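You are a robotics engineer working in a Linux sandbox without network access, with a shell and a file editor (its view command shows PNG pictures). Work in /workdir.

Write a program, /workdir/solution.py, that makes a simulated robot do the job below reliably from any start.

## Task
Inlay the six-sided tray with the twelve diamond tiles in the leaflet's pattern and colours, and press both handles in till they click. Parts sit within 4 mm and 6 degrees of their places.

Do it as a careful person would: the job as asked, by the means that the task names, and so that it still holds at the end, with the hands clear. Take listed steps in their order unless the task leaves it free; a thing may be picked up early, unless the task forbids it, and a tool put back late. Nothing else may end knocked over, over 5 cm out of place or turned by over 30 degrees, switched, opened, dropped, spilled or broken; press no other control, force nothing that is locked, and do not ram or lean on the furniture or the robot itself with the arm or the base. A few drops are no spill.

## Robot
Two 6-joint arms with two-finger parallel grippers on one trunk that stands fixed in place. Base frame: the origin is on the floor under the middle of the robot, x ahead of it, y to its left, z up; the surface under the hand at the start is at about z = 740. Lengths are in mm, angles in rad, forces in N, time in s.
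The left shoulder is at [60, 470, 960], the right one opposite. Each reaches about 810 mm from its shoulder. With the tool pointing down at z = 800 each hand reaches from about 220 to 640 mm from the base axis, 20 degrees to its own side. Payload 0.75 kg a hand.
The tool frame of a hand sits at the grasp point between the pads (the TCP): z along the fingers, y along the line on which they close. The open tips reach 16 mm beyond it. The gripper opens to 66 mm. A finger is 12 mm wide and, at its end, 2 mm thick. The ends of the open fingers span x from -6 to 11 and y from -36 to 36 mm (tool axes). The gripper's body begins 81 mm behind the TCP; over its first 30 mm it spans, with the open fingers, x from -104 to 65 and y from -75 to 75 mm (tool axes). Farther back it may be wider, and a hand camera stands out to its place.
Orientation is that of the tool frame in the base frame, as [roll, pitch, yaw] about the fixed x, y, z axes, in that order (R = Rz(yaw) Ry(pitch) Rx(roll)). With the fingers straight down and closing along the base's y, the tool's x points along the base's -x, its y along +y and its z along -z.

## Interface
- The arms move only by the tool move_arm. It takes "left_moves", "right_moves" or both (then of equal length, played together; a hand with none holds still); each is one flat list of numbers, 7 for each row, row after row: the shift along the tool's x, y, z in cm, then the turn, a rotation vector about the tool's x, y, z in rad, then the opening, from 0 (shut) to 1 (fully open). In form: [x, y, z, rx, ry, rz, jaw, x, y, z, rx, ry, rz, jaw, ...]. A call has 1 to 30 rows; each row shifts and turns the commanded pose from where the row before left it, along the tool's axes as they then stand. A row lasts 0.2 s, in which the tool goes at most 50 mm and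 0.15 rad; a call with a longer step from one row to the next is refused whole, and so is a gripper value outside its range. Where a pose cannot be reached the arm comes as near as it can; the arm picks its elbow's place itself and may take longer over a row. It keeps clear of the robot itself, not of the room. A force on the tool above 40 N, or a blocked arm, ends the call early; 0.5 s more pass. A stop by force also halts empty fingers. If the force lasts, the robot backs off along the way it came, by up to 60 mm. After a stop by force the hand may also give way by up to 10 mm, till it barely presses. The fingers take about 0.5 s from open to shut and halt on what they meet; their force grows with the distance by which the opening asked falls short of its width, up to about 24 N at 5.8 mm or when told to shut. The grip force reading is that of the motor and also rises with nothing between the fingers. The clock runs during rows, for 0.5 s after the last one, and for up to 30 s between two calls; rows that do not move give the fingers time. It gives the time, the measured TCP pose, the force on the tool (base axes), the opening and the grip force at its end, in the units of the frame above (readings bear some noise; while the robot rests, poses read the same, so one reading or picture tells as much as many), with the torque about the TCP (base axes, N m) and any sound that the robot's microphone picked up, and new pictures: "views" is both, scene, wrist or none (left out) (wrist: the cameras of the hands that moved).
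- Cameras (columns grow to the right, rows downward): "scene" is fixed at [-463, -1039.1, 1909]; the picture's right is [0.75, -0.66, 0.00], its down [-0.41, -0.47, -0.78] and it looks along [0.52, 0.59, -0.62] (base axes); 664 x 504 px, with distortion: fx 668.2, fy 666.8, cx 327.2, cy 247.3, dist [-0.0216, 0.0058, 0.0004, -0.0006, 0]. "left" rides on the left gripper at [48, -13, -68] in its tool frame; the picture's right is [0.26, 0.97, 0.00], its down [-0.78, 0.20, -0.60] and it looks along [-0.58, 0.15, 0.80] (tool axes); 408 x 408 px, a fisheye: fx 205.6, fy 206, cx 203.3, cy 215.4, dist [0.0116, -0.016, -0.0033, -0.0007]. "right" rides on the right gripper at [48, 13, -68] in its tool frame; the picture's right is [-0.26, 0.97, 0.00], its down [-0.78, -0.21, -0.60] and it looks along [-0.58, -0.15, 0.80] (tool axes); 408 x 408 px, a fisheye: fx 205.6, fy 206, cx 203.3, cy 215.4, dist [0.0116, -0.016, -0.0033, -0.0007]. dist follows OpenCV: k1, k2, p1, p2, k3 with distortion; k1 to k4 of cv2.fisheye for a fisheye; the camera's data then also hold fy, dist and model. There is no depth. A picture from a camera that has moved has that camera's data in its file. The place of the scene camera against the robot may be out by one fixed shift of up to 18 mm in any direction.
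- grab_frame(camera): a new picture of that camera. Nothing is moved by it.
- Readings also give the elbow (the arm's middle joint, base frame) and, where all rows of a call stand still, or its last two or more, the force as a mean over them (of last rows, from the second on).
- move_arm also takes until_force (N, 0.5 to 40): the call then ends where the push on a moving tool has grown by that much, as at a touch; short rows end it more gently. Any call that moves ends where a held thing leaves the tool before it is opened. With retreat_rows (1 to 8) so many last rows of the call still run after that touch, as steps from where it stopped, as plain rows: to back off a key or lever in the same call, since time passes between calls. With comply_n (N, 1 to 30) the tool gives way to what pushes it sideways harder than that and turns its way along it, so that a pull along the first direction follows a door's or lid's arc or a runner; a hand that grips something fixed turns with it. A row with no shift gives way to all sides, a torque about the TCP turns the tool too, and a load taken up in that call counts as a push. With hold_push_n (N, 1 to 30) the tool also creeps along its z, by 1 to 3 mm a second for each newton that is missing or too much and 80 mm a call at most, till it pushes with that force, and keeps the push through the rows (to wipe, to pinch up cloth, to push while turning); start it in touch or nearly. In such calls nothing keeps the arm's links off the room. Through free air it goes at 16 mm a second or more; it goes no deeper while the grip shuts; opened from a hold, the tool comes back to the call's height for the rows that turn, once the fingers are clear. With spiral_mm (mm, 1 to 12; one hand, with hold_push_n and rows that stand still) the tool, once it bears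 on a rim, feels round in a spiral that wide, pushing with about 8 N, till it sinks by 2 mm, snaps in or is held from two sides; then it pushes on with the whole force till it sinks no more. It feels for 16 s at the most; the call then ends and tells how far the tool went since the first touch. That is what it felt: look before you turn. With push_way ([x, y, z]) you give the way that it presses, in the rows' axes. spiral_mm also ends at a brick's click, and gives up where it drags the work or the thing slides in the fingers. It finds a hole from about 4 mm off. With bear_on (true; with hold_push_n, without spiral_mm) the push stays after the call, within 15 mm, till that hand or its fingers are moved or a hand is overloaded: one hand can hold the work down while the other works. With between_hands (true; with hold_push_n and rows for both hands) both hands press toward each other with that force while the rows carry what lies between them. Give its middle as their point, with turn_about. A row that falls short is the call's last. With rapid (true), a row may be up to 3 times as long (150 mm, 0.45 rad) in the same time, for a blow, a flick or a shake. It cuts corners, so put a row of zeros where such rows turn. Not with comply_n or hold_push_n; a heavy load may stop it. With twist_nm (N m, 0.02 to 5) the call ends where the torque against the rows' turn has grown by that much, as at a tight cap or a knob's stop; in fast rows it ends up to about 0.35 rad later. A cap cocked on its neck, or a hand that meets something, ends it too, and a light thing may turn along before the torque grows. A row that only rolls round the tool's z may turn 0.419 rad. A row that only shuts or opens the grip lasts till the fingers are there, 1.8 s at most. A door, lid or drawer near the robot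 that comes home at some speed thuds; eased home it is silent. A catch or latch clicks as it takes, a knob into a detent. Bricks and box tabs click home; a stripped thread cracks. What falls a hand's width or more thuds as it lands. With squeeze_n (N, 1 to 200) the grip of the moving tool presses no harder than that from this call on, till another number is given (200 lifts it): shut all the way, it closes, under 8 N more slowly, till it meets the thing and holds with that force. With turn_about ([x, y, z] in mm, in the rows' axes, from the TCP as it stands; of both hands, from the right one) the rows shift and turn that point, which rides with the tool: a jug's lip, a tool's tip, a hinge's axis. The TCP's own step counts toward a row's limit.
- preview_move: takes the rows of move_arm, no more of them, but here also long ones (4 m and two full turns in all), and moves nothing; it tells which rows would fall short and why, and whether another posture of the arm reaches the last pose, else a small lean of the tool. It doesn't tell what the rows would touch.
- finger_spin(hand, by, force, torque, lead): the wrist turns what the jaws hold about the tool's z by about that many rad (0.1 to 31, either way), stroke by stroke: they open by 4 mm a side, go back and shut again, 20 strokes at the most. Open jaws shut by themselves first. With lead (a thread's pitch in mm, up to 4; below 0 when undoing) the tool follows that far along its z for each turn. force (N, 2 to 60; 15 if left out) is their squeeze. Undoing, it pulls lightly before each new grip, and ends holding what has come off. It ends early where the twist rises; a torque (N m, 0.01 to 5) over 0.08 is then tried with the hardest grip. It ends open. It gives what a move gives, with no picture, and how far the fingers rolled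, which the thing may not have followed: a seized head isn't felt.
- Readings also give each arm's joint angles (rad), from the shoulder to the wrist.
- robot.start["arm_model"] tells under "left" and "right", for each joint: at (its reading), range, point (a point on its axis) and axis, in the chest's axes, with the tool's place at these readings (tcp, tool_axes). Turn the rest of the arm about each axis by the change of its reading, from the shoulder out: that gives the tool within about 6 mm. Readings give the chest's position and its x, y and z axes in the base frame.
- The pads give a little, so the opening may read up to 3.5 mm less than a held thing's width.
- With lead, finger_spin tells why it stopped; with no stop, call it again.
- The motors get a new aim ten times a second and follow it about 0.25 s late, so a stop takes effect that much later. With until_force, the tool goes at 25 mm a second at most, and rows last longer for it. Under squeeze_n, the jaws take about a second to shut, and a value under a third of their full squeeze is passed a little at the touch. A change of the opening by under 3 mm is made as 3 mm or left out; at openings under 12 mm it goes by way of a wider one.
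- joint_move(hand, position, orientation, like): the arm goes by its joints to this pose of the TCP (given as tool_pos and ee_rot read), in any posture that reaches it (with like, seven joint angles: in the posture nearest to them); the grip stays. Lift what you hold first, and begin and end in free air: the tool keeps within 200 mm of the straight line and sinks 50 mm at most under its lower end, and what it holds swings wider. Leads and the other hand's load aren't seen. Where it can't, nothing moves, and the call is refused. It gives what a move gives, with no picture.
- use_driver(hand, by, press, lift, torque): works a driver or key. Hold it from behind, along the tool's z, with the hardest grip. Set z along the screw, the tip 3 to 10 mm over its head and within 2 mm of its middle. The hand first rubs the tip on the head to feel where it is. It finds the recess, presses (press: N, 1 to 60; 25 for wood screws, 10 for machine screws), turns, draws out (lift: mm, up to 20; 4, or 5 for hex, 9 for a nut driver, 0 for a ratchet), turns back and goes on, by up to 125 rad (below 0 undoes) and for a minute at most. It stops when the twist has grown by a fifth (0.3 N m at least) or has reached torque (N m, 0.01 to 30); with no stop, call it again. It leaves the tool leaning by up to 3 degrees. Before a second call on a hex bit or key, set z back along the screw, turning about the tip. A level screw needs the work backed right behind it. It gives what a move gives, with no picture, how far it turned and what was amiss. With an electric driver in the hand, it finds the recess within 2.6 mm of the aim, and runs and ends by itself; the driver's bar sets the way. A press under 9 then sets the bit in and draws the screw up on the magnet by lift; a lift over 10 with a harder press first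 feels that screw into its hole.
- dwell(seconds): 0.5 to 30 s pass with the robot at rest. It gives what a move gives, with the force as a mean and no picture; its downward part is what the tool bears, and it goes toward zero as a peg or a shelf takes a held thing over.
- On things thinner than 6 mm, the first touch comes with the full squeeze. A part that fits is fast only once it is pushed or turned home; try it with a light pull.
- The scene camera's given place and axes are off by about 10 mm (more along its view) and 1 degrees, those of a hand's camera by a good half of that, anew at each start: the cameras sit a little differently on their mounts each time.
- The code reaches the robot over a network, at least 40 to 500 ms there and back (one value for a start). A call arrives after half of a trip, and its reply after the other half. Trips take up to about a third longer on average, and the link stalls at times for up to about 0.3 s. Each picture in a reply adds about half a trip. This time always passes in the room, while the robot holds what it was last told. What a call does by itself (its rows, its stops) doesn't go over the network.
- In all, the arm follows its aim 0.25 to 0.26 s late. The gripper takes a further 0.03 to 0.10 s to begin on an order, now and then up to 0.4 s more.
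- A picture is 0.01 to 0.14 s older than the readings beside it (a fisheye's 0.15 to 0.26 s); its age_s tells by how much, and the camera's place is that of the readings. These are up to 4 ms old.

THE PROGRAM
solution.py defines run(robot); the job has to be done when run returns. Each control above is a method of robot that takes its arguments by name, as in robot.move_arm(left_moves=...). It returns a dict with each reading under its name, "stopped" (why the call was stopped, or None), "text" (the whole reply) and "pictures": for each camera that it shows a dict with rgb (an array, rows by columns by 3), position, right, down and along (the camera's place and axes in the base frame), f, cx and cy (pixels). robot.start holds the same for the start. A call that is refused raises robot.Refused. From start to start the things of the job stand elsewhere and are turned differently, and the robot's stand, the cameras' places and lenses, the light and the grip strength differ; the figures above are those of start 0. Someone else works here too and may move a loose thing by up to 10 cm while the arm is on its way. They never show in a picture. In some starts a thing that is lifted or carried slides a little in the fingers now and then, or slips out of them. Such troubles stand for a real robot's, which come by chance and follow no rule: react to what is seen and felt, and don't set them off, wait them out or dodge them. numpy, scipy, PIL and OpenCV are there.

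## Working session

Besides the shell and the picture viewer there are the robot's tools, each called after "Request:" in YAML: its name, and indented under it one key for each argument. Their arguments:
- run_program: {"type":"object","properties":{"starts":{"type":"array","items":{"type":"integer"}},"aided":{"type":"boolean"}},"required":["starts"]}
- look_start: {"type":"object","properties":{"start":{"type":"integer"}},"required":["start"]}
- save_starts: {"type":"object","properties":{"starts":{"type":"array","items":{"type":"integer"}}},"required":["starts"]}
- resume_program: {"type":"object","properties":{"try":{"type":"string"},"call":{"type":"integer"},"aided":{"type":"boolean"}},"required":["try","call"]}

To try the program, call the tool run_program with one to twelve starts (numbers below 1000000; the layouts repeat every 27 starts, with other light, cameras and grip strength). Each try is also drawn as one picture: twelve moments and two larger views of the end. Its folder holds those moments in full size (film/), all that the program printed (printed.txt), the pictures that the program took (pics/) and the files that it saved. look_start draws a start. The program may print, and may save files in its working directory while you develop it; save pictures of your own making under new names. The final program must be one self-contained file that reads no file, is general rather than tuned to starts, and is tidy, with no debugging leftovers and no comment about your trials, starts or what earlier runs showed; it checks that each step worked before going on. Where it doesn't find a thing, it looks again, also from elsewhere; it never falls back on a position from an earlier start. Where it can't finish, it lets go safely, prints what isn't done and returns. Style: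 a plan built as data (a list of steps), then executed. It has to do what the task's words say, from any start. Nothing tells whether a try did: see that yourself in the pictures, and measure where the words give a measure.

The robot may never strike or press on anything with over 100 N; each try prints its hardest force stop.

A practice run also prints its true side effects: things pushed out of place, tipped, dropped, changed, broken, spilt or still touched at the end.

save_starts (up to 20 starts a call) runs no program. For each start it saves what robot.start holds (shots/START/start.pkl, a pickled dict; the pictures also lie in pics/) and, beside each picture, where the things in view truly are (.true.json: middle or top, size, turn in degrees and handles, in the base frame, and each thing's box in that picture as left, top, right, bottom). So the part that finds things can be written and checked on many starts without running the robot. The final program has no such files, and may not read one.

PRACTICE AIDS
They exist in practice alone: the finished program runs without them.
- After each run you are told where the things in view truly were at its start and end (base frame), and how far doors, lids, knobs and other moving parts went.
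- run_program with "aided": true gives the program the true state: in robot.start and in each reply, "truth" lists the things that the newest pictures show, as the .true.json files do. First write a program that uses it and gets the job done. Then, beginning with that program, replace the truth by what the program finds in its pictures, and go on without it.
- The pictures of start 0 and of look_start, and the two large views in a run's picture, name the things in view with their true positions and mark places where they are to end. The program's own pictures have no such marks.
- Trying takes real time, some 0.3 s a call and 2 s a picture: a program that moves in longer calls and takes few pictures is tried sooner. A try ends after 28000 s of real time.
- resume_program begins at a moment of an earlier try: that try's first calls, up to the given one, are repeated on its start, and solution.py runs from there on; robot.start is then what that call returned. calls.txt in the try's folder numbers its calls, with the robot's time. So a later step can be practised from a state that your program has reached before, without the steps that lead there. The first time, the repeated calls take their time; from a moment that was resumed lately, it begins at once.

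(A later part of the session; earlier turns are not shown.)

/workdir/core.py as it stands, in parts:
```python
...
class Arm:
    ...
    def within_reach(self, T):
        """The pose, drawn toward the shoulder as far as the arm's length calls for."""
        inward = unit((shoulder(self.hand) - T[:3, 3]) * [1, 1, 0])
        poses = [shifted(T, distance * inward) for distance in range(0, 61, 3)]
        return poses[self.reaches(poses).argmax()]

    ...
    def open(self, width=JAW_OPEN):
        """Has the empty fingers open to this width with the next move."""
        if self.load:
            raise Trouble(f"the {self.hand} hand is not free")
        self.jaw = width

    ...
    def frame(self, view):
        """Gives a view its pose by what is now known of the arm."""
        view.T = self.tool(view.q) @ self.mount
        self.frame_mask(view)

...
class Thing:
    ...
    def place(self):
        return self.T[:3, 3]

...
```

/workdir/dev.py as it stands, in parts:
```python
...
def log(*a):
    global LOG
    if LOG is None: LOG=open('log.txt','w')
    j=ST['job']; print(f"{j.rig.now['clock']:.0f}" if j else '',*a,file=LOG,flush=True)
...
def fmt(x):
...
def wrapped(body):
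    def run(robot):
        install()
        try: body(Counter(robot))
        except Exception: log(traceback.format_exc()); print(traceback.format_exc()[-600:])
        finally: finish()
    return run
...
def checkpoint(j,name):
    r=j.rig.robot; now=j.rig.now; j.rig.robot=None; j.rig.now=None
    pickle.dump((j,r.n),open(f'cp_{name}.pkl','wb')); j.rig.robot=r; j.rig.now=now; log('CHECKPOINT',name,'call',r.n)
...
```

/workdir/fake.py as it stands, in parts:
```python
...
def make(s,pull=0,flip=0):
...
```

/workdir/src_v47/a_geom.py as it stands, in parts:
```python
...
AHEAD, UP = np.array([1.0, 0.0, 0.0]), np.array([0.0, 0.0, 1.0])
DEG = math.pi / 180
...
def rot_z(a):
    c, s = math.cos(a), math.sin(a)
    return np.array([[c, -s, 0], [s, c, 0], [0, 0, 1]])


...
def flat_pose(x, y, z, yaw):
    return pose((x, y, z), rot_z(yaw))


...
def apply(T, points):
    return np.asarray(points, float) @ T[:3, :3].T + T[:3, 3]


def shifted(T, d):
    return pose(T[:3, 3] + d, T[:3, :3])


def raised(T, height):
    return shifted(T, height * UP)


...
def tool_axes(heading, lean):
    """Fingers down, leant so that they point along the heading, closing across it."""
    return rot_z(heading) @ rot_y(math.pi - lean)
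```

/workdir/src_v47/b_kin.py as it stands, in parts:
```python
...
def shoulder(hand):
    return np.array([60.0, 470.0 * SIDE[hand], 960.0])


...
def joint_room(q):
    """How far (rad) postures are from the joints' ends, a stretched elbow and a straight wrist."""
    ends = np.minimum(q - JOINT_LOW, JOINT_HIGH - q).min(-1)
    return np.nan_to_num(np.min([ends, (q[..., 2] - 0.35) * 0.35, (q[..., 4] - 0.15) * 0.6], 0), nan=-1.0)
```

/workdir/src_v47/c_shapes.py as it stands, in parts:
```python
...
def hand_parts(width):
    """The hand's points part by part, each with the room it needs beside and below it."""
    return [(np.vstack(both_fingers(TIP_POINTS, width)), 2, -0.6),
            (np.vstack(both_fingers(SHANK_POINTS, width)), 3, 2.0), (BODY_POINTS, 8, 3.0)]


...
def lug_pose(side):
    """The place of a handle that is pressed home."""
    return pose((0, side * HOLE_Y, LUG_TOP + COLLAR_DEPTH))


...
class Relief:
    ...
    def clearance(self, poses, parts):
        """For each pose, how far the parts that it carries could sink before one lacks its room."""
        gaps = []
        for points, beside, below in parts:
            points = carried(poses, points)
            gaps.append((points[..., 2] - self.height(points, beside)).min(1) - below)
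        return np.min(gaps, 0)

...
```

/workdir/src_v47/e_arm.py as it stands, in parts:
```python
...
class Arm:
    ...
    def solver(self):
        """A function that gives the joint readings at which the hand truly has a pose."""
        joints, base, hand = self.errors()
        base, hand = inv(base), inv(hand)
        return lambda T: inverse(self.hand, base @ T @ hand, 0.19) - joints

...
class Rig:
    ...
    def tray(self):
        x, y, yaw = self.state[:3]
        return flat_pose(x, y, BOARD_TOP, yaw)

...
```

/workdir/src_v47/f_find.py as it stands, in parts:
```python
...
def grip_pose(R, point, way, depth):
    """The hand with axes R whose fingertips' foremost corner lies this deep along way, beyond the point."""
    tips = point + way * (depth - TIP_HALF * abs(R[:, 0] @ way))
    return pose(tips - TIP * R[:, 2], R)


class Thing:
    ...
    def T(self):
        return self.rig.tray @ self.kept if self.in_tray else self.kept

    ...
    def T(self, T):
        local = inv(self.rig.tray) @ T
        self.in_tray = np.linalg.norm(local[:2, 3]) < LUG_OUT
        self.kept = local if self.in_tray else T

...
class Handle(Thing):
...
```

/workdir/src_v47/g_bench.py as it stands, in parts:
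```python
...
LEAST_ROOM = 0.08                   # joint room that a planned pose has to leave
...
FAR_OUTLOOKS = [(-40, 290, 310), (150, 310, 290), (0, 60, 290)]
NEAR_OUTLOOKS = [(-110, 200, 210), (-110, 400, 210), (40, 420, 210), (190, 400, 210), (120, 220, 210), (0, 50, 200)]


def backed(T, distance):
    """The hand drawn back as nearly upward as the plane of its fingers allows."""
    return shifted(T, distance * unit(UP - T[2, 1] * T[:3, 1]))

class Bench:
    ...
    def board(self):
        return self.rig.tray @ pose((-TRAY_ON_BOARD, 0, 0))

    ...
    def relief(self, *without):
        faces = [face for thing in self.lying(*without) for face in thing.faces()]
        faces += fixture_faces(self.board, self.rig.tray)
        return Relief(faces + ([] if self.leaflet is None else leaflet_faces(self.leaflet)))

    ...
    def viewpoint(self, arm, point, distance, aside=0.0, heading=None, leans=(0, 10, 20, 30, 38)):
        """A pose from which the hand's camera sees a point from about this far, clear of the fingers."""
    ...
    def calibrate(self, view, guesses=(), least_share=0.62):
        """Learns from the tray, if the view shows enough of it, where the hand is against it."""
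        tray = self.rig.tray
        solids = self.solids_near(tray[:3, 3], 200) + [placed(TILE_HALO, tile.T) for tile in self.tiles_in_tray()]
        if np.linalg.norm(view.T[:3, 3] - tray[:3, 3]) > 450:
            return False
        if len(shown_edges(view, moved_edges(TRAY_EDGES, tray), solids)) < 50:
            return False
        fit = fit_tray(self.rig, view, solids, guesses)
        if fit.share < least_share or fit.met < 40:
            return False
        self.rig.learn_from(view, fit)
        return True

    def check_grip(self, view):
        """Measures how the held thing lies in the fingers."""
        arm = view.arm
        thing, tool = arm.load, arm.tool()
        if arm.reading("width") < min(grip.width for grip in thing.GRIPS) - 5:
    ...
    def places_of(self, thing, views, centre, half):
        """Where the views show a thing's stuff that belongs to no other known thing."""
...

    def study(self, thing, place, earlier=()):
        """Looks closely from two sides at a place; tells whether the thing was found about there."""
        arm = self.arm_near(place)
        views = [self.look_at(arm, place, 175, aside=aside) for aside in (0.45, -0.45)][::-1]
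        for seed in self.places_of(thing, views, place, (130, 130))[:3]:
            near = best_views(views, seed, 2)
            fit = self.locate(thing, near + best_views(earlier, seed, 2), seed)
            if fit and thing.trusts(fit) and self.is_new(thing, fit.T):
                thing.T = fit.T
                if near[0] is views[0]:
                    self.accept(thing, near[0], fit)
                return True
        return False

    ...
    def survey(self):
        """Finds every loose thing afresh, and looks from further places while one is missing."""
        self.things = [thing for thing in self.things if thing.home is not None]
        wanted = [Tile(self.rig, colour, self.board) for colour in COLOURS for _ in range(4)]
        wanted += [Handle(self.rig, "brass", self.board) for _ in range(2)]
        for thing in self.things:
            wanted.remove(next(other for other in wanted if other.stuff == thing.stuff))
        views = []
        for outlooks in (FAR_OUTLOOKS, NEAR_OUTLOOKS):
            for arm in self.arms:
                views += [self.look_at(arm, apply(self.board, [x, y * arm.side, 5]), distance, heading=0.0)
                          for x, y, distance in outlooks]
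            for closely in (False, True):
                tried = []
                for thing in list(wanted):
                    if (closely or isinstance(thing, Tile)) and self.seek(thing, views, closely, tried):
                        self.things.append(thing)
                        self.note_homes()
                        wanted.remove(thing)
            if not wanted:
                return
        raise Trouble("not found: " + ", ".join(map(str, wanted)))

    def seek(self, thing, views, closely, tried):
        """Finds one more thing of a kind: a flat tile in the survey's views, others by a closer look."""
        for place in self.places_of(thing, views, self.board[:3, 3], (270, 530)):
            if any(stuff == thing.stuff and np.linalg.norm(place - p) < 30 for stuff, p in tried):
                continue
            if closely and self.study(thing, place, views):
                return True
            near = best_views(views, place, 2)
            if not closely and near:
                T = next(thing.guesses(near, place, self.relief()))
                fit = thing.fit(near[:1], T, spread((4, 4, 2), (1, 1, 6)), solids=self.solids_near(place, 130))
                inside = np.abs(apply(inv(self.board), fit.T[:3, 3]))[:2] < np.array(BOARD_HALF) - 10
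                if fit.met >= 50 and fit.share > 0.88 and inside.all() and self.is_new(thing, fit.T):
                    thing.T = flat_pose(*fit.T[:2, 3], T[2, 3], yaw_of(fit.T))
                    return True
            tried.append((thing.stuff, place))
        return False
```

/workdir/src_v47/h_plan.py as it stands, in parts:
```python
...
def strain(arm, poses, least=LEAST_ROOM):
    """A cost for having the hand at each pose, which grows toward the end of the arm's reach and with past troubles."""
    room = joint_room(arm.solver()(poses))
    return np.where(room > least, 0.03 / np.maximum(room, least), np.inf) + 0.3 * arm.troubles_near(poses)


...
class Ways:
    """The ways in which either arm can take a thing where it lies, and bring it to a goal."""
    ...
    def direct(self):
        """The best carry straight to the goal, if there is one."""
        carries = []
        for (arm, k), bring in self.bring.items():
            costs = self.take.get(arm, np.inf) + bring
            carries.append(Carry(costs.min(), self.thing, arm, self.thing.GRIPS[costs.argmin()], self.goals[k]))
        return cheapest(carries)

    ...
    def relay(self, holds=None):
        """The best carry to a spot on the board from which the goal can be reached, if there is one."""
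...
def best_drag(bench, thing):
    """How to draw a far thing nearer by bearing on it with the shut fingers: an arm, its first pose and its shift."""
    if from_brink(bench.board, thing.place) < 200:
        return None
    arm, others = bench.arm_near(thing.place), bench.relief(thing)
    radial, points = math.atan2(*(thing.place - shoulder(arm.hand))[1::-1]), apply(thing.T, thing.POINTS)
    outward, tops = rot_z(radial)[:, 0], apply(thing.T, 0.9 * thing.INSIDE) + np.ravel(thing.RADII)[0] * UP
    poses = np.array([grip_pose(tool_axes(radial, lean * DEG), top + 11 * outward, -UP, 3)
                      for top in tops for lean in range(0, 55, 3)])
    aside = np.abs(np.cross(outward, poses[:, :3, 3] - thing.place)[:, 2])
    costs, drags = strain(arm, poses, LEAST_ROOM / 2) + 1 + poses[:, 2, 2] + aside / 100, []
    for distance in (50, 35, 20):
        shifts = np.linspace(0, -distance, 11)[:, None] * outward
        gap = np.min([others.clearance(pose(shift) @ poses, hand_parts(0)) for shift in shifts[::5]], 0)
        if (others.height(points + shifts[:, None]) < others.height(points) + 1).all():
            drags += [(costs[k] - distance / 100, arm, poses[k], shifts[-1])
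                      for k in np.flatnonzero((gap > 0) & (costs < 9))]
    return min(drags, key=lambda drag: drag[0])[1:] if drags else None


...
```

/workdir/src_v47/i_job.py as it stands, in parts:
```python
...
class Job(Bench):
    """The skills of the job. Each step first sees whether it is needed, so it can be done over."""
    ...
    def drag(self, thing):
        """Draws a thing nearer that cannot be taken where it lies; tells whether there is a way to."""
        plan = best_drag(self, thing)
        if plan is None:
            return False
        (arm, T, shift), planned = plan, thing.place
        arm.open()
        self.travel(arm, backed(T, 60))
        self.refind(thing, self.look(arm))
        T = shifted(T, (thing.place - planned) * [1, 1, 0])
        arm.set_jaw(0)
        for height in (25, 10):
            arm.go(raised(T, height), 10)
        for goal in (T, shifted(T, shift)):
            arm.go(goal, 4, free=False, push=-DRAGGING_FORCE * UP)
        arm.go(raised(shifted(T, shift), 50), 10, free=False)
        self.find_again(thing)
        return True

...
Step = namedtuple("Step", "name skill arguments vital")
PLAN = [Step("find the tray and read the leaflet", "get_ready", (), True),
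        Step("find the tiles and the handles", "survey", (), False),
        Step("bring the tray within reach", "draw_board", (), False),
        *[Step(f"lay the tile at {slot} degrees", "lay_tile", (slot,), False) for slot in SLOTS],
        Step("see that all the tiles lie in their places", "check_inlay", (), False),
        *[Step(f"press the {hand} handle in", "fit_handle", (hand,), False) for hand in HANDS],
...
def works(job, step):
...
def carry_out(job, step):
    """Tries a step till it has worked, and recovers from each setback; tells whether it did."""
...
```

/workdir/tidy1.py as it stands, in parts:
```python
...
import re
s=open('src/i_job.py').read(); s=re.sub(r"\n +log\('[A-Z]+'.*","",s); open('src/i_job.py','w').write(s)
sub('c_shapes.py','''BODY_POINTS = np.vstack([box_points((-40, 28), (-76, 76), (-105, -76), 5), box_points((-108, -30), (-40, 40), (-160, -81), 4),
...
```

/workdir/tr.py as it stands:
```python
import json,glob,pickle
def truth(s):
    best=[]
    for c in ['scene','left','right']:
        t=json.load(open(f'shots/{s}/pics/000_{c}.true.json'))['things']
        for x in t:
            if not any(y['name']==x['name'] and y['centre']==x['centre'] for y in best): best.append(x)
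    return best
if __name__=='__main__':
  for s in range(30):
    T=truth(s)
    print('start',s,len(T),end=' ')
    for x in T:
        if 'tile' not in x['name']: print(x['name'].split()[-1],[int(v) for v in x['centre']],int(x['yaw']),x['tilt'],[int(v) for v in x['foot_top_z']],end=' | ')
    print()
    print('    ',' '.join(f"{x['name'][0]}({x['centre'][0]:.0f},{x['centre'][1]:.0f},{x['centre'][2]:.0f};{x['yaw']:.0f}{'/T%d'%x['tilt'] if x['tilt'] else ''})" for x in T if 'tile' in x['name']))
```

View /workdir/v/m.png

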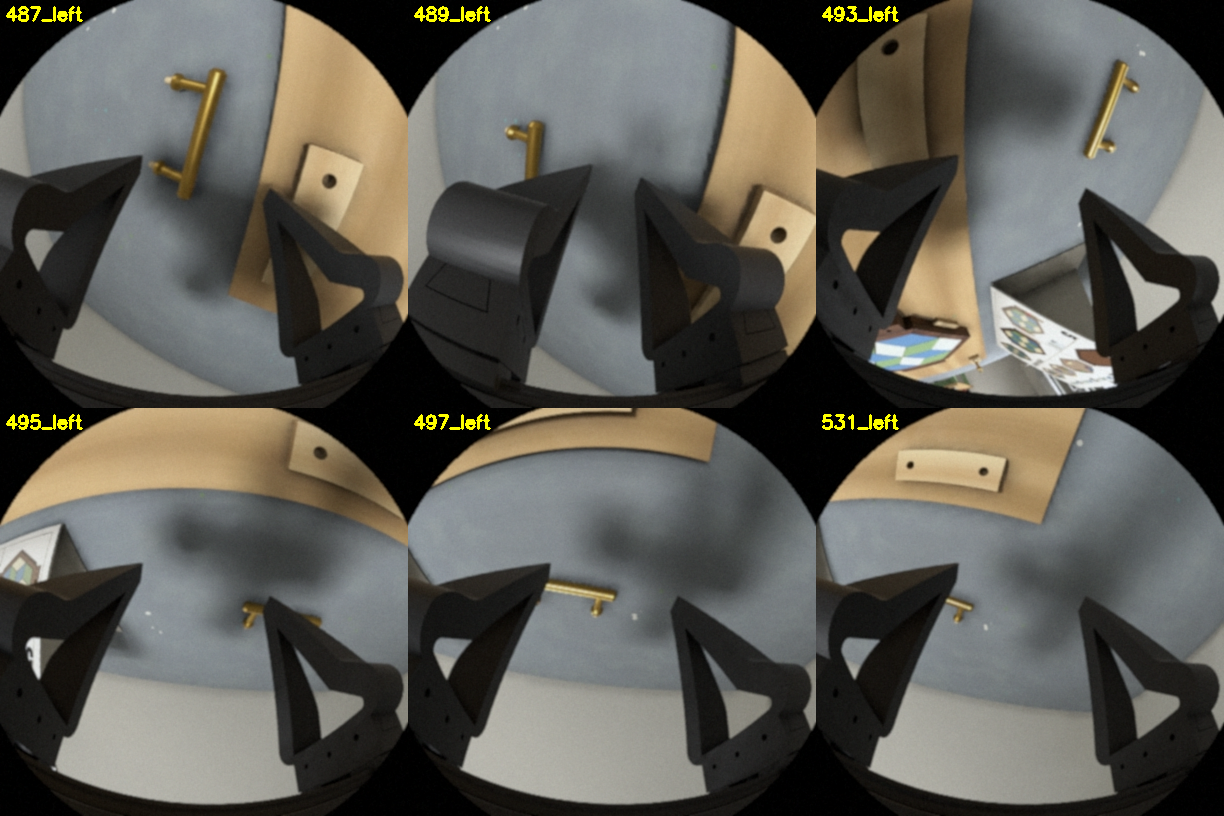

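```bash
cd /workdir && cat > t40.py <<'E'
from fake import *
import glob
s=int(sorted(glob.glob('shots/*'))[0].split('/')[-1]); j=make(s); j.things=[]; j.rig.state[:3]=[495,25,0]; j.leaflet=flat_pose(780,40,740,0)
goal=raised(j.rig.tray@lug_pose(1),4)
for x in (700,730,750,770,783,800,815):
  for yaw in (-99,81,-50,0,180):
    h=Handle(j.rig,'brass',flat_pose(x,350,740,yaw*DEG)@Handle.LYING); j.things=[h]
    w=Ways(j,h,goal); d=w.direct(); r=None if d else w.relay(); dr=best_drag(j,h)
    def tilt(T): return round(math.acos(-T[2,2])/DEG)
    print(x,yaw,'legs',apply(h.T,[0,0,-30]).round()[:2],'take',round(float(w.take[j.arms[0]].min()),2),'direct',d and (round(float(d.cost),2),tilt(h.T@d.grip.T)),'relay',r and (round(float(r.cost),2),tilt(h.T@r.grip.T),r.grip.width),'drag',dr and (tilt(dr[1]),dr[1][:3,3].round().tolist(),round(np.linalg.norm(dr[2]))))
E
python t40.py; grep -l "> drag" runs/*/log.txt; grep -A14 "2498   > drag" $(grep -l "2498   > drag" runs/*/log.txt) | cut -c1-170
```

```text
700 -99 legs [730. 345.] take 0.54 direct (1.21, 22) relay None drag (30, [703.0, 351.0, 766.0], 35)
700 81 legs [670. 355.] take 0.61 direct None relay (1.47, 30, 12.0) drag None
700 -50 legs [723. 369.] take 0.66 direct (1.39, 33) relay None drag (30, [702.0, 351.0, 766.0], 20)
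700 0 legs [700. 380.] take 0.64 direct None relay (1.53, 20, 12.0) drag None
700 180 legs [700. 320.] take 0.62 direct None relay (1.5, 20, 12.0) drag None
730 -99 legs [760. 345.] take 0.75 direct (1.47, 33) relay None drag (36, [732.0, 351.0, 765.0], 50)
730 81 legs [700. 355.] take 0.84 direct None relay (1.71, 30, 12.0) drag (36, [732.0, 351.0, 765.0], 35)
730 -50 legs [753. 369.] take 4.51 direct None relay (5.37, 33, 12.0) drag (36, [730.0, 351.0, 765.0], 50)
730 0 legs [730. 380.] take 0.97 direct None relay (1.85, 31, 12.0) drag (27, [692.0, 349.0, 766.0], 20)
730 180 legs [730. 320.] take 0.97 direct None relay (1.85, 30, 12.0) drag (27, [692.0, 349.0, 766.0], 20)
750 -99 legs [780. 345.] take 5.02 direct None relay None drag (42, [751.0, 352.0, 765.0], 20)
750 81 legs [720. 355.] take 2.28 direct None relay (3.15, 29, 13.8) drag (42, [751.0, 352.0, 765.0], 20)
750 -50 legs [773. 369.] take 4.93 direct None relay (5.8, 33, 12.0) drag (36, [737.0, 368.0, 765.0], 50)
750 0 legs [750. 380.] take 1.37 direct None relay (2.26, 31, 12.0) drag (30, [712.0, 349.0, 766.0], 50)
750 180 legs [750. 320.] take 1.37 direct None relay (2.25, 30, 12.0) drag (30, [712.0, 349.0, 766.0], 50)
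770 -99 legs [800. 345.] take inf direct None relay None drag (48, [769.0, 352.0, 764.0], 20)
770 81 legs [740. 355.] take 2.28 direct None relay (3.15, 39, 13.8) drag (48, [769.0, 352.0, 764.0], 20)
770 -50 legs [793. 369.] take 5.43 direct None relay (6.31, 37, 12.0) drag (36, [745.0, 381.0, 765.0], 50)
770 0 legs [770. 380.] take inf direct None relay None drag (36, [730.0, 350.0, 765.0], 50)
770 180 legs [770. 320.] take inf direct None relay None drag (36, [730.0, 350.0, 765.0], 50)
783 -99 legs [813. 345.] take inf direct None relay None drag None
783 81 legs [753. 355.] take 2.43 direct None relay (3.31, 39, 13.8) drag None
783 -50 legs [806. 369.] take inf direct None relay None drag (45, [758.0, 379.0, 764.0], 35)
783 0 legs [783. 380.] take inf direct None relay None drag (36, [743.0, 350.0, 765.0], 50)
783 180 legs [783. 320.] take inf direct None relay None drag (36, [743.0, 350.0, 765.0], 50)
800 -99 legs [830. 345.] take inf direct None relay None drag None
800 81 legs [770. 355.] take inf direct None relay None drag None
800 -50 legs [823. 369.] take inf direct None relay None drag (48, [773.0, 382.0, 764.0], 20)
800 0 legs [800. 380.] take inf direct None relay None drag (45, [758.0, 350.0, 764.0], 35)
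800 180 legs [800. 320.] take inf direct None relay None drag (45, [758.0, 350.0, 764.0], 35)
815 -99 legs [845. 345.] take inf direct None relay None drag None
815 81 legs [785. 355.] take inf direct None relay None drag None
815 -50 legs [838. 369.] take inf direct None relay None drag None
815 0 legs [815. 380.] take inf direct None relay None drag (51, [772.0, 350.0, 763.0], 20)
815 180 legs [815. 320.] take inf direct None relay None drag (51, [772.0, 350.0, 763.0], 20)
runs/032_start57/log.txt
runs/033_start57/log.txt
runs/036_start111/log.txt
runs/038_start138/log.txt
runs/039_start165/log.txt
2498   > drag  brass(737.4,-206.0,758.0 y-82.0 t46.5)
2510     refind view147 brass(740.3,-203.6,753.6 y-81.9 t47.0) True (84, 110) [ 2.9  2.5 -4.4] [-0.2 -0.5  0.1]
2512    < set_jaw R 0 = 0.00 
2514     go R (731.9,-208.9,803.9 y-158.7 t45.0) miss [1.3 1.1 3.3] [ 0.3 -0.4  0. ] F [-6.3, -2.8, 0.7]
2515     go R (731.9,-208.9,788.9 y-158.7 t45.0) miss [0.8 0.5 1.6] [ 0.2 -0.4  0. ] F [-6.3, -3.3, 0.8]
2517     go R (731.9,-208.9,778.9 y-158.7 t45.0) miss [2.2 1.7 7.9] [ 0.4 -0.6  0.1] F [-2.8, -1.0, 0.7] push [-0. -0. -4.]
2530     go R (685.3,-227.1,778.9 y-158.7 t45.0) miss [ 7.   2.9 21.4] [ 0.9 -2.  -0.2] F [4.7, 1.8, -0.7] push [-0. -0. -4.]
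2534     go R (685.3,-227.1,828.9 y-158.7 t45.0) miss [ 3.6  0.4 11.6] [ 0.4 -1.3 -0.2] F [3.2, 1.4, -1.6]
2534    > study  brass(740.3,-203.6,753.6 y-81.9 t47.0) [740.3, -203.6, 753.6]
2542      tray view149 106 115 [-0.1  0.1  0.1] [ 0.02 -0.    0.03]
2542     < locate  = fit(745.1,-204.4,749.2 y-87.0 t89.6) 151/203 
2542    < study  = True 
2542   < drag  = True [1.0s]
2542   > clear_away  []
2542   < clear_away  = False 
```

```bash
cd /workdir && grep -n "def hand_parts" -B22 -A12 src/c_shapes.py; grep -n "def tool_axes" -A5 src/*.py; grep -n "def fixture_faces" -A16 src/c_shapes.py; cat > t41.py <<'E'
from fake import *
import glob
s=int(sorted(glob.glob('shots/*'))[0].split('/')[-1]); j=make(s); j.things=[]; j.rig.state[:3]=[495,25,0]; j.leaflet=flat_pose(780,40,740,0)
arm=j.arms[0]; others=j.relief()
for x in (783,800,815):
  top=np.array([x,350,752.]); radial=math.atan2(*(top-shoulder('left'))[1::-1]); out=rot_z(radial)[:,0]
  for roll in (0,90,180,270):
    row=[]
    for lean in range(42,70,4):
        T=grip_pose(tool_axes(radial,lean*DEG)@rot_z(roll*DEG),top+11*out,-UP,3)
        row.append((lean,round(float(joint_room(arm.solver()(T))),2),[round(float(others.clearance(shifted(T,-d*out)[None],hand_parts(0))[0])) for d in (0,20,50)]))
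    print(x,roll,*row)
E
python t41.py
```

```text
193-
194-
195-def hull_points(corners, count):
196-    """Points along the lines between all the corners of a convex part."""
197-    a, b = np.triu_indices(len(corners), 1)
198-    return np.unique(np.linspace(corners[a], corners[b], count).reshape(-1, 3).round(1), axis=0)
199-
200-
201-def box_points(xs, ys, zs, count=7):
202-    points = np.array(list(itertools.product(*(np.linspace(*ends, count) for ends in (xs, ys, zs)))))
203-    return points[((points == points.min(0)) | (points == points.max(0))).sum(1) > 0]
204-
205-
206-FINGER_POINTS = hull_points(FINGER_END, 13)
207-TIP_POINTS = FINGER_POINTS[FINGER_POINTS[:, 2] > TIP - 10]
208-SHANK_POINTS = np.vstack([FINGER_POINTS[FINGER_POINTS[:, 2] <= TIP - 10][::2], hull_points(FINGER_ROOT, 3)])
209-BODY_POINTS = np.vstack([box_points((-40, 28), (-76, 76), (-105, -76), 5),
210-                         box_points((-108, -30), (-40, 40), (-160, -81), 4),
211-                         box_points((25, 62), (-35, 35), (-105, -55), 3),
212-                         box_points((-50, 50), (-50, 50), (-240, -111), 4)])
213-
214-
215:def hand_parts(width):
216-    """The hand's points part by part, each with the room it needs beside and below it."""
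217-    return [(np.vstack(both_fingers(TIP_POINTS, width)), 2, -0.6),
218-            (np.vstack(both_fingers(SHANK_POINTS, width)), 3, 2.0), (BODY_POINTS, 8, 3.0)]
219-
220-
221-# A slot of the pattern is named by its bearing from the tray's middle: the outer ones lie
222-# in the tray's corners, the inner ones make a star between them.
223-OUTER_RADIUS, INNER_RADIUS, TILE_LEVEL = 84.5, 48.8, FLOOR + TILE_THICK
224-SLOTS = (60, -60, 180, 0, 120, -120, 30, -30, 90, -90, 150, -150)          # in the leaflet's order
225-COLOURS, LIES = ("blue", "green", "cream"), (30, 90, 150)
226-
227-
src/a_geom.py:112:def tool_axes(heading, lean):
src/a_geom.py-113-    """Fingers down, leant so that they point along the heading, closing across it."""
src/a_geom.py-114-    return rot_z(heading) @ rot_y(math.pi - lean)
src/a_geom.py-115-
275:def fixture_faces(board, tray):
276-    """The upper faces of the board with its cleats and handle blocks, and of the tray."""
277-    on_board = [at_height(rectangle(-BOARD_HALF[0], BOARD_HALF[0], -BOARD_HALF[1], BOARD_HALF[1]), 0)]
278-    on_tray, outer, inner = [at_height(hexagon(RIM_OUT), FLOOR)], hexagon(RIM_OUT), hexagon(RIM_IN)
279-    for k in range(6):
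280-        foot = LUG_OUT if k % 3 == 1 else RIM_OUT
281-        on_tray += [at_height(np.array([inner[k - 1], outer[k - 1], outer[k], inner[k]]), RIM_TOP),
282-                    at_height(rectangle(foot, foot + 13, -36, 36), 12) @ rot_z((30 + 60 * k) * DEG).T]
283-    for s in (1, -1):
284-        on_tray.append(at_height(rectangle(-LUG_HALF, LUG_HALF, s * RIM_OUT, s * LUG_OUT), LUG_TOP))
285-        on_board.append(at_height(rectangle(121, 149, s * 280, s * 380), 12))
286-    return [apply(board, face) for face in on_board] + [apply(tray, face) for face in on_tray]
287-
288-
289-class Relief:
290-    """The height of whatever stands on the table, millimetre by millimetre."""
291-    CORNER, SIZE = np.array([100, -850]), np.array([1100, 1700])
783 0 (42, -0.13, [10, 10, 6]) (46, -0.05, [10, 10, -1]) (50, -0.0, [8, 8, -7]) (54, 0.02, [2, 1, -13]) (58, -0.06, [-5, -6, -20]) (62, -0.09, [-11, -14, -26]) (66, -0.09, [-17, -22, -34])
783 90 (42, -0.12, [-24, 9, -3]) (46, -0.05, [-15, 0, -12]) (50, -0.01, [-4, -8, -20]) (54, 0.01, [-8, -16, -28]) (58, -0.07, [-17, -25, -37]) (62, -0.04, [-23, -33, -45]) (66, -0.06, [-32, -41, -53])
783 180 (42, -0.09, [-6, -18, -18]) (46, -0.09, [-16, -28, -28]) (50, -0.09, [-25, -37, -37]) (54, -0.09, [-35, -47, -47]) (58, -0.09, [-45, -57, -57]) (62, -0.09, [-54, -54, -66]) (66, -0.09, [-63, -65, -75])
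783 270 (42, -0.12, [9, 9, -3]) (46, -0.05, [9, 0, -12]) (50, -0.01, [6, -8, -20]) (54, 0.01, [-4, -16, -28]) (58, -0.07, [-13, -25, -37]) (62, -0.04, [-23, -33, -45]) (66, -0.06, [-32, -41, -53])
800 0 (42, -1.0, [10, 10, 10]) (46, -0.15, [10, 10, 10]) (50, -0.15, [8, 8, 8]) (54, -0.08, [2, 2, 1]) (58, -0.06, [-5, -5, -6]) (62, -0.08, [-11, -11, -14]) (66, -0.09, [-17, -17, -24])
800 90 (42, -1.0, [-59, -20, 7]) (46, -0.16, [-48, -9, -2]) (50, -0.14, [-40, 0, -15]) (54, -0.09, [-29, -8, -24]) (58, -0.06, [-22, -17, -33]) (62, -0.08, [-18, -26, -38]) (66, -0.06, [-26, -35, -47])
800 180 (42, -1.0, [9, -6, -18]) (46, -0.16, [-1, -16, -28]) (50, -0.11, [-10, -25, -37]) (54, -0.09, [-20, -35, -47]) (58, -0.09, [-31, -45, -57]) (62, -0.09, [-42, -54, -66]) (66, -0.09, [-54, -65, -75])
800 270 (42, -1.0, [9, 9, 7]) (46, -0.16, [9, 9, -2]) (50, -0.14, [7, 1, -11]) (54, -0.09, [-1, -8, -20]) (58, -0.06, [-10, -17, -29]) (62, -0.08, [-18, -23, -38]) (66, -0.06, [-26, -32, -47])
815 0 (42, -1.0, [10, 10, 10]) (46, -1.0, [10, 10, 10]) (50, -1.0, [8, 8, 8]) (54, -0.18, [2, 2, 1]) (58, -0.18, [-5, -5, -6]) (62, -0.14, [-11, -11, -11]) (66, -0.13, [-17, -17, -17])
815 90 (42, -1.0, [-89, -49, 8]) (46, -1.0, [-78, -40, 0]) (50, -0.18, [-69, -30, -8]) (54, -0.2, [-61, -22, -16]) (58, -0.19, [-53, -14, -25]) (62, -0.16, [-46, -18, -33]) (66, -0.15, [-49, -26, -41])
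815 180 (42, -1.0, [9, -6, -18]) (46, -1.0, [-1, -16, -28]) (50, -0.17, [-10, -25, -37]) (54, -0.2, [-20, -20, -47]) (58, -0.16, [-30, -31, -57]) (62, -0.14, [-39, -42, -54]) (66, -0.13, [-48, -54, -65])
815 270 (42, -1.0, [9, 9, 9]) (46, -1.0, [9, 9, 0]) (50, -0.18, [7, 7, -8]) (54, -0.2, [-1, -1, -16]) (58, -0.19, [-10, -10, -25]) (62, -0.16, [-18, -18, -33]) (66, -0.15, [-26, -26, -41])
```

```bash
cd /workdir && python - <<'E'
def sub(f,a,b):
    s=open(f).read(); assert s.count(a)==1,(f,a,s.count(a)); open(f,'w').write(s.replace(a,b))
sub('src/g_bench.py','''NEAR_OUTLOOKS = [(-110, 200, 210), (-110, 400, 210), (40, 420, 210), (190, 400, 210), (120, 220, 210), (0, 50, 200)]
''','''NEAR_OUTLOOKS = [(-110, 200, 210), (-110, 400, 210), (40, 420, 210), (190, 400, 210), (120, 220, 210), (0, 50, 200)]
OUTER_OUTLOOKS = [(0, 540, 240), (240, 520, 240), (320, 400, 240), (300, 280, 240)]
# The rounds of a search: the outlooks, and the middle and half sizes of the area, in the board's frame.
SEARCHES = [(FAR_OUTLOOKS, (0, 0, 0), (270, 530)), (NEAR_OUTLOOKS, (0, 0, 0), (270, 530)),
            (OUTER_OUTLOOKS, (100, 0, 0), (290, 620))]
''')
sub('src/g_bench.py','''    def study(self, thing, place, earlier=()):
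        """Looks closely from two sides at a place; tells whether the thing was found about there."""
''','''    def study(self, thing, place, earlier=(), follow=False):
        """Looks closely from two sides at a place, and may follow up glimpses; tells whether the thing was found."""
''')
sub('src/g_bench.py','''        for seed in self.places_of(thing, views, place, (130, 130))[:3]:
''','''        glimpses = self.places_of(thing, views, place, (130, 130))[:3]
        for seed in glimpses:
''')
sub('src/g_bench.py','''                return True
        return False

    def find_again(self, thing):
        if not self.study(thing, thing.place):
''','''                return True
        return follow and any(self.study(thing, seed, views) for seed in glimpses if np.linalg.norm(seed - place) > 40)

    def find_again(self, thing):
        if not self.study(thing, thing.place, follow=True):
''')
sub('src/g_bench.py','''        for outlooks in (FAR_OUTLOOKS, NEAR_OUTLOOKS):
''','''        for outlooks, middle, half in SEARCHES:
''')
sub('src/g_bench.py','''                tried = []
''','''                tried, area = [], (apply(self.board, middle), half)
''')
sub('src/g_bench.py','self.seek(thing, views, closely, tried):','self.seek(thing, views, area, closely, tried):')
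sub('src/g_bench.py','def seek(self, thing, views, closely, tried):','def seek(self, thing, views, area, closely, tried):')
sub('src/g_bench.py','self.places_of(thing, views, self.board[:3, 3], (270, 530)):','self.places_of(thing, views, *area):')
sub('src/h_plan.py','''    poses = np.array([grip_pose(tool_axes(radial, lean * DEG), top + 11 * outward, -UP, 3)
                      for top in tops for lean in range(0, 55, 3)])
    aside = np.abs(np.cross(outward, poses[:, :3, 3] - thing.place)[:, 2])
    costs, drags = strain(arm, poses, LEAST_ROOM / 2) + 1 + poses[:, 2, 2] + aside / 100, []
''','''    options = list(itertools.product(tops, range(0, 55, 2), (11, 8, 5, 2)))
    poses = np.array([grip_pose(tool_axes(radial, lean * DEG), top + beyond * outward, -UP, 3)
                      for top, lean, beyond in options])
    aside = np.abs(np.cross(outward, poses[:, :3, 3] - thing.place)[:, 2])
    costs, drags = strain(arm, poses, LEAST_ROOM / 4) + 1 + poses[:, 2, 2] + aside / 100, []
    costs += [(11 - beyond) / 12 for *_, beyond in options]
''')
sub('src/i_job.py','''        T = shifted(T, (thing.place - planned) * [1, 1, 0])
''','''        T = arm.within_reach(shifted(T, (thing.place - planned) * [1, 1, 0]))
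''')
E
./build.sh; awk 'length>120' core.py; python t40.py | grep -E "^(750|770|783|800) (-99|0) "; cat > t42.py <<'E'
from fake import *
import glob
s=int(sorted(glob.glob('shots/*'))[0].split('/')[-1]); j=make(s); j.things=[]
for tx,ty in itertools.product((470,495,545,595),(-75,25,75)):
  j.rig.state[:3]=[tx,ty,0]; j.leaflet=flat_pose(max(tx,495)+285,ty+20,740,0); out=[]
  for arm in j.arms:
    for x,y,d in OUTER_OUTLOOKS:
        try: T=j.viewpoint(arm,apply(j.board,[x,y*arm.side,5]),d,heading=0.0); out.append(T[:3,3].round().astype(int).tolist() if arm.side>0 else 'ok')
        except Trouble: out.append('NONE')
  print(tx,ty,out)
E
python t42.py
cat > solution.py <<'E'
import sys; sys.path.insert(0,'/workdir')
from dev import *
def body(robot):
    j=Job(robot); carry_out(j,PLAN[0]); carry_out(j,PLAN[1]); log('THINGS',[fmt(t)+str(t.home) for t in j.things])
    h=max((t for t in j.things if isinstance(t,Handle)),key=lambda t:t.place[1])
    if h.place[1]>0:
        h.T=shifted(h.T,(-84,-33,0)); log('again',works(j,Step('again','find_again',(h,),False)),fmt(h))
    checkpoint(j,'h')
    for st in PLAN:
        if st.skill=='fit_handle': print(carry_out(j,st)); break
run=wrapped(body)
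E
```

```text
750 -99 legs [780. 345.] take 5.02 direct None relay None drag (38, [751.0, 352.0, 765.0], 50)
750 0 legs [750. 380.] take 1.37 direct None relay (2.26, 31, 12.0) drag (32, [711.0, 350.0, 766.0], 50)
770 -99 legs [800. 345.] take inf direct None relay None drag (50, [768.0, 348.0, 764.0], 20)
770 0 legs [770. 380.] take inf direct None relay None drag (38, [730.0, 350.0, 765.0], 50)
783 -99 legs [813. 345.] take inf direct None relay None drag (52, [775.0, 349.0, 763.0], 20)
783 0 legs [783. 380.] take inf direct None relay None drag (38, [743.0, 350.0, 765.0], 50)
800 -99 legs [830. 345.] take inf direct None relay None drag None
800 0 legs [800. 380.] take inf direct None relay None drag (44, [758.0, 350.0, 764.0], 35)
470 -75 [[446, 478, 927], [657, 458, 924], [683, 338, 903], [663, 218, 903], 'ok', 'ok', 'ok', 'ok']
470 25 [[446, 578, 927], [629, 558, 916], [683, 438, 903], [663, 318, 903], 'ok', 'ok', 'ok', 'ok']
470 75 [[446, 628, 927], [629, 608, 916], [683, 488, 903], [689, 368, 916], 'ok', 'ok', 'ok', 'ok']
495 -75 [[471, 478, 927], [654, 458, 916], [708, 338, 903], [669, 218, 890], 'ok', 'ok', 'ok', 'ok']
495 25 [[471, 578, 927], [654, 558, 916], [708, 438, 903], [688, 318, 903], 'ok', 'ok', 'ok', 'ok']
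495 75 [[471, 628, 927], [654, 608, 916], [708, 488, 903], [688, 368, 903], 'ok', 'ok', 'ok', 'ok']
545 -75 [[521, 478, 927], [678, 458, 903], [739, 338, 890], [674, 218, 929], 'ok', 'ok', 'ok', 'ok']
545 25 [[521, 578, 927], [678, 558, 903], [739, 438, 890], [719, 318, 890], 'ok', 'ok', 'ok', 'ok']
545 75 [[521, 628, 927], [678, 608, 903], [739, 488, 890], [719, 368, 890], 'ok', 'ok', 'ok', 'ok']
595 -75 [[571, 478, 927], [728, 458, 903], [744, 338, 929], [660, 218, 984], 'ok', 'ok', 'ok', 'ok']
595 25 [[571, 578, 927], [728, 558, 903], [744, 438, 929], [724, 318, 929], 'ok', 'ok', 'ok', 'ok']
595 75 [[571, 628, 927], [709, 608, 890], [744, 488, 929], [724, 368, 929], 'ok', 'ok', 'ok', 'ok']
```

Request:
resume_program:
  try: "052_start236"
  call: 476

```text
start 236: the program ran to its end; ended at 1739 s after 270 calls; force stops 0; side effects: none; picture: runs/053_start236/film.png
truly, at the start (base frame, mm): cream diamond tile middle [350.0, 257.0, 761.0], turned -86.0 degrees; cream diamond tile middle [560.0, -173.0, 761.0], turned -90.0 degrees; cream diamond tile middle [448.0, 377.0, 761.0], turned -88.0 degrees; cream diamond tile middle [448.0, -327.0, 761.0], turned -93.0 degrees; green diamond tile middle [438.0, -207.0, 761.0], turned -95.0 degrees; green diamond tile middle [522.0, 421.0, 761.0], turned 94.0 degrees; green diamond tile middle [576.0, -400.0, 761.0], turned 3.0 degrees; green diamond tile middle [339.0, 380.0, 761.0], turned 7.0 degrees; blue diamond tile middle [633.0, 446.0, 761.0], turned 18.0 degrees; blue diamond tile middle [350.0, -207.0, 761.0], turned -93.0 degrees; blue diamond tile middle [438.0, 257.0, 761.0], turned -86.0 degrees; blue diamond tile middle [333.0, -364.0, 761.0], turned -100.0 degrees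; brass handle middle [715.0, 317.0, 747.0], turned -10.0 degrees; brass handle middle [610.0, -305.0, 781.0], turned 0.0 degrees; six-sided tray middle [495.0, 25.0, 765.0], turned -90.0 degrees; inlay carrying board middle [475.0, 25.0, 753.0], turned -90.0 degrees
truly, at the end (base frame, mm): cream diamond tile middle [580.0, 24.0, 769.0], turned 90.0 degrees; cream diamond tile middle [496.0, -25.0, 769.0], turned -90.0 degrees; cream diamond tile middle [411.0, 25.0, 769.0], turned 90.0 degrees; cream diamond tile middle [497.0, 73.0, 769.0], turned 90.0 degrees; green diamond tile middle [538.0, -49.0, 769.0], turned -150.0 degrees; green diamond tile middle [454.0, 98.0, 769.0], turned 30.0 degrees; green diamond tile middle [455.0, 2.0, 769.0], turned 30.0 degrees; green diamond tile middle [539.0, 49.0, 769.0], turned -150.0 degrees; blue diamond tile middle [539.0, 0.0, 769.0], turned -30.0 degrees; blue diamond tile middle [453.0, -49.0, 769.0], turned -30.0 degrees; blue diamond tile middle [538.0, 98.0, 769.0], turned 150.0 degrees; blue diamond tile middle [454.0, 50.0, 769.0], turned -30.0 degrees; brass handle middle [799.0, 350.0, 747.0], turned -9.0 degrees; brass handle middle [496.0, 149.0, 789.0], turned -90.0 degrees; six-sided tray middle [496.0, 25.0, 765.0], turned -90.0 degrees; inlay carrying board middle [475.0, 25.0, 753.0], turned -90.0 degrees
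press the left handle in: a pose is beyond the left arm's reach
True
```

```bash
cd /workdir && cp solution.py dev_far.py; cp core.py solution.py; grep -n "" runs/053_start236/log.txt | sed -n 12,200p | grep -v " tray view\| grip view\| go L\| go R" | cut -c1-210 | head -70
```

```text
12:1101  > find_tray  L
13:1111   < spot_tray  = [(496.0,32.5,748.7 y-2.0 t0.5) 0.66] 
16:1117  < read_leaflet  = [(787.8,-79.9,739.4 y3.2 t0.0)  0.59] 
17:1117 > survey 
22:1150  > study  blue(479.4,25.4,755.0 y0.1 t0.0) [458.4, -48.6, 765.0] [view12 view13 view14 view15 view16 view17]
25:1160   < locate  = fit(455.7,-48.0,773.4 y150.1 t0.8) 72/72 
26:1160  < study  = True 
27:1160  > study  cream(477.8,24.5,755.0 y-0.1 t0.0) [266.4, 527.4, 765.0] [view12 view13 view14 view15 view16 view17]
28:1168   < locate  = fit(186.0,667.8,768.8 y25.0 t20.6) 25/72 
29:1168   < locate  = fit(221.5,665.5,776.3 y24.8 t32.6) 28/66 
30:1168   < locate  = fit(255.1,568.7,753.9 y59.5 t8.0) 21/72 
31:1168  < study  = False [1.1s]
32:1168  > study  cream(477.8,24.5,755.0 y-0.1 t0.0) [593.4, 26.4, 765.0] [view12 view13 view14 view15 view16 view17]
35:1185   < locate  = fit(581.9,24.2,776.1 y89.9 t0.3) 72/72 
36:1185  < study  = True 
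37:1185  > study  brass(478.2,24.1,755.0 y-0.2 t0.0) [626.4, -339.6, 765.0] [view12 view13 view14 view15 view16 view17]
38:1200   < locate  = fit(611.8,-307.3,798.4 y-90.2 t1.0) 120/147 
39:1200  < study  = True [1.1s]
44:1260  > study  brass(477.8,24.0,755.0 y-0.2 t0.0) [612.8, -269.0, 765.0] [view12 view13 view14 view15 view16 view17]
45:1269   < locate  = fit(610.6,-308.6,799.7 y90.8 t44.3) 38/111 
46:1269  < study  = False [1.1s]
47:1269  > study  brass(477.8,24.0,755.0 y-0.2 t0.0) [615.8, -359.0, 765.0] [view12 view13 view14 view15 view16 view17]
48:1278   < locate  = fit(644.1,-266.7,797.0 y-174.7 t84.7) 22/160 
49:1278  < study  = False [1.1s]
50:1310  > study  brass(477.8,24.0,755.0 y-0.2 t0.0) [770.8, 330.7, 765.0] [view12 view13 view14 view15 view16 view17]
51:1317   < locate  = fit(788.7,350.5,745.3 y-100.4 t87.1) 116/182 
52:1317  < study  = True [1.1s]
53:1317 THINGS ['blue(540.1,-0.8,775.0 y151.9 t0.0)-30', 'blue(455.6,48.0,775.0 y150.2 t0.0)150', 'blue(541.3,97.9,775.0 y150.4 t0.0)60', 'green(458.6,97.5,775.0 y28.8 t0.0)120', 'green(458.3,0.3,775.0 y29.4 t0
54:1317 > study  brass(704.7,317.5,745.3 y-100.4 t87.1) [704.7, 317.5, 745.3]
55:1326  < locate  = fit(777.3,350.7,755.7 y-80.0 t52.8) 56/91 
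56:1326 < study  = True 
57:1326 again True brass(777.3,350.7,755.7 y-80.0 t52.8)
58:1326 CHECKPOINT h call 115
59:1326 > fit_handle  left
60:1326  > fetch 
61:1326   > clear_away  []
62:1326   < clear_away  = False 
63:1326   < relay  = <6.71 brass(611.8,-307.3,798.4 y-90.2 t1.0) R w12/24 c0.03 tool-tilt32 ->(377.4,-135.7,774.0 y45.6 t70.3)> 
64:1326   < relay  = <4.86 brass(777.3,350.7,755.7 y-80.0 t52.8) L w12/24 c1.01 tool-tilt49 ->(539.0,403.8,783.6 y3.7 t64.2)> 
65:1326   > pick  <4.86 brass(777.3,350.7,755.7 y-80.0 t52.8) L w12/24 c1.01 tool-tilt49 ->(539.0,403.8,783.6 y3.7 t64.2)>
66:1337     refind view54 brass(777.0,353.1,753.7 y-79.1 t58.1) True (68, 119) [-0.3  2.4 -2. ] [-1.6 -6.2 -0.5]
67:1370     refind view55 brass(777.9,353.7,752.2 y-80.2 t59.8) True (53, 95) [ 0.9  0.7 -1.4] [-0.8 -2.1 -1.5]
69:1372   ! pick Trouble("a pose is beyond the left arm's reach")
70:1372  ! fetch Trouble("a pose is beyond the left arm's reach")
71:1372 ! fit_handle Trouble("a pose is beyond the left arm's reach")
72:1372 > empty_hands 
73:1376 > find_tray  L
74:1399  < spot_tray  = [(498.3,26.8,754.6 y-0.3 t2.6) 0.69] 
76:1399 > survey 
81:1430  > study  brass(477.7,23.9,755.0 y-0.2 t0.0) [624.7, -338.1, 765.0] [view57 view58 view59 view60 view61 view62]
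82:1439   < locate  = fit(611.7,-307.6,798.4 y89.9 t0.7) 122/149 
83:1439  < study  = True [1.0s]
84:1439  > study  brass(477.7,23.9,755.0 y-0.2 t0.0) [609.7, -272.1, 765.0] [view57 view58 view59 view60 view61 view62]
85:1447   < locate  = fit(610.4,-306.3,800.1 y-88.8 t84.8) 42/125 
86:1447  < study  = False [1.0s]
91:1508  > study  brass(477.8,23.8,755.0 y-0.2 t0.0) [612.8, -272.2, 765.0] [view57 view58 view59 view60 view61 view62]
92:1517  < study  = False 
93:1517  > study  brass(477.8,23.8,755.0 y-0.2 t0.0) [615.8, -362.2, 765.0] [view57 view58 view59 view60 view61 view62]
94:1525   < locate  = fit(610.4,-283.2,803.7 y96.9 t31.3) 33/96 
95:1525  < study  = False [1.1s]
96:1557  > study  brass(477.8,23.8,755.0 y-0.2 t0.0) [770.8, 330.5, 765.0] [view57 view58 view59 view60 view61 view62]
97:1564   < locate  = fit(788.9,350.5,744.7 y-98.7 t89.3) 100/178 
98:1564  < study  = True [1.0s]
99:1564 > review_inlay 
101:1575   refind view93 blue(540.5,97.5,775.0 y150.3 t0.1) True (65, 67) [-0.7 -0.3  0. ] [ 0.  -0.1 -0.1]
102:1575   refind view93 green(539.6,-50.8,775.0 y29.5 t0.0) True (55, 55) [-0.5 -0.5 -0. ] [0.  0.  0.3]
103:1575   refind view93 cream(413.4,24.1,775.1 y89.7 t0.0) True (72, 72) [-0.   0.1  0.1] [-0.  0. -0.]
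104:1575   refind view93 blue(455.5,-50.3,775.0 y149.9 t0.0) True (40, 40) [-0.2 -1.6  1.6] [-0.5 -0.5 -0.1]
105:1575   refind view93 cream(583.1,23.0,775.0 y89.5 t0.1) True (60, 61) [ 1.5 -0.9 -1. ] [-0.1  0.2 -0.3]
106:1575   refind view93 green(456.6,97.6,774.9 y29.8 t0.0) True (72, 72) [-2.   0.3 -0.1] [-0.   0.   1.1]
```

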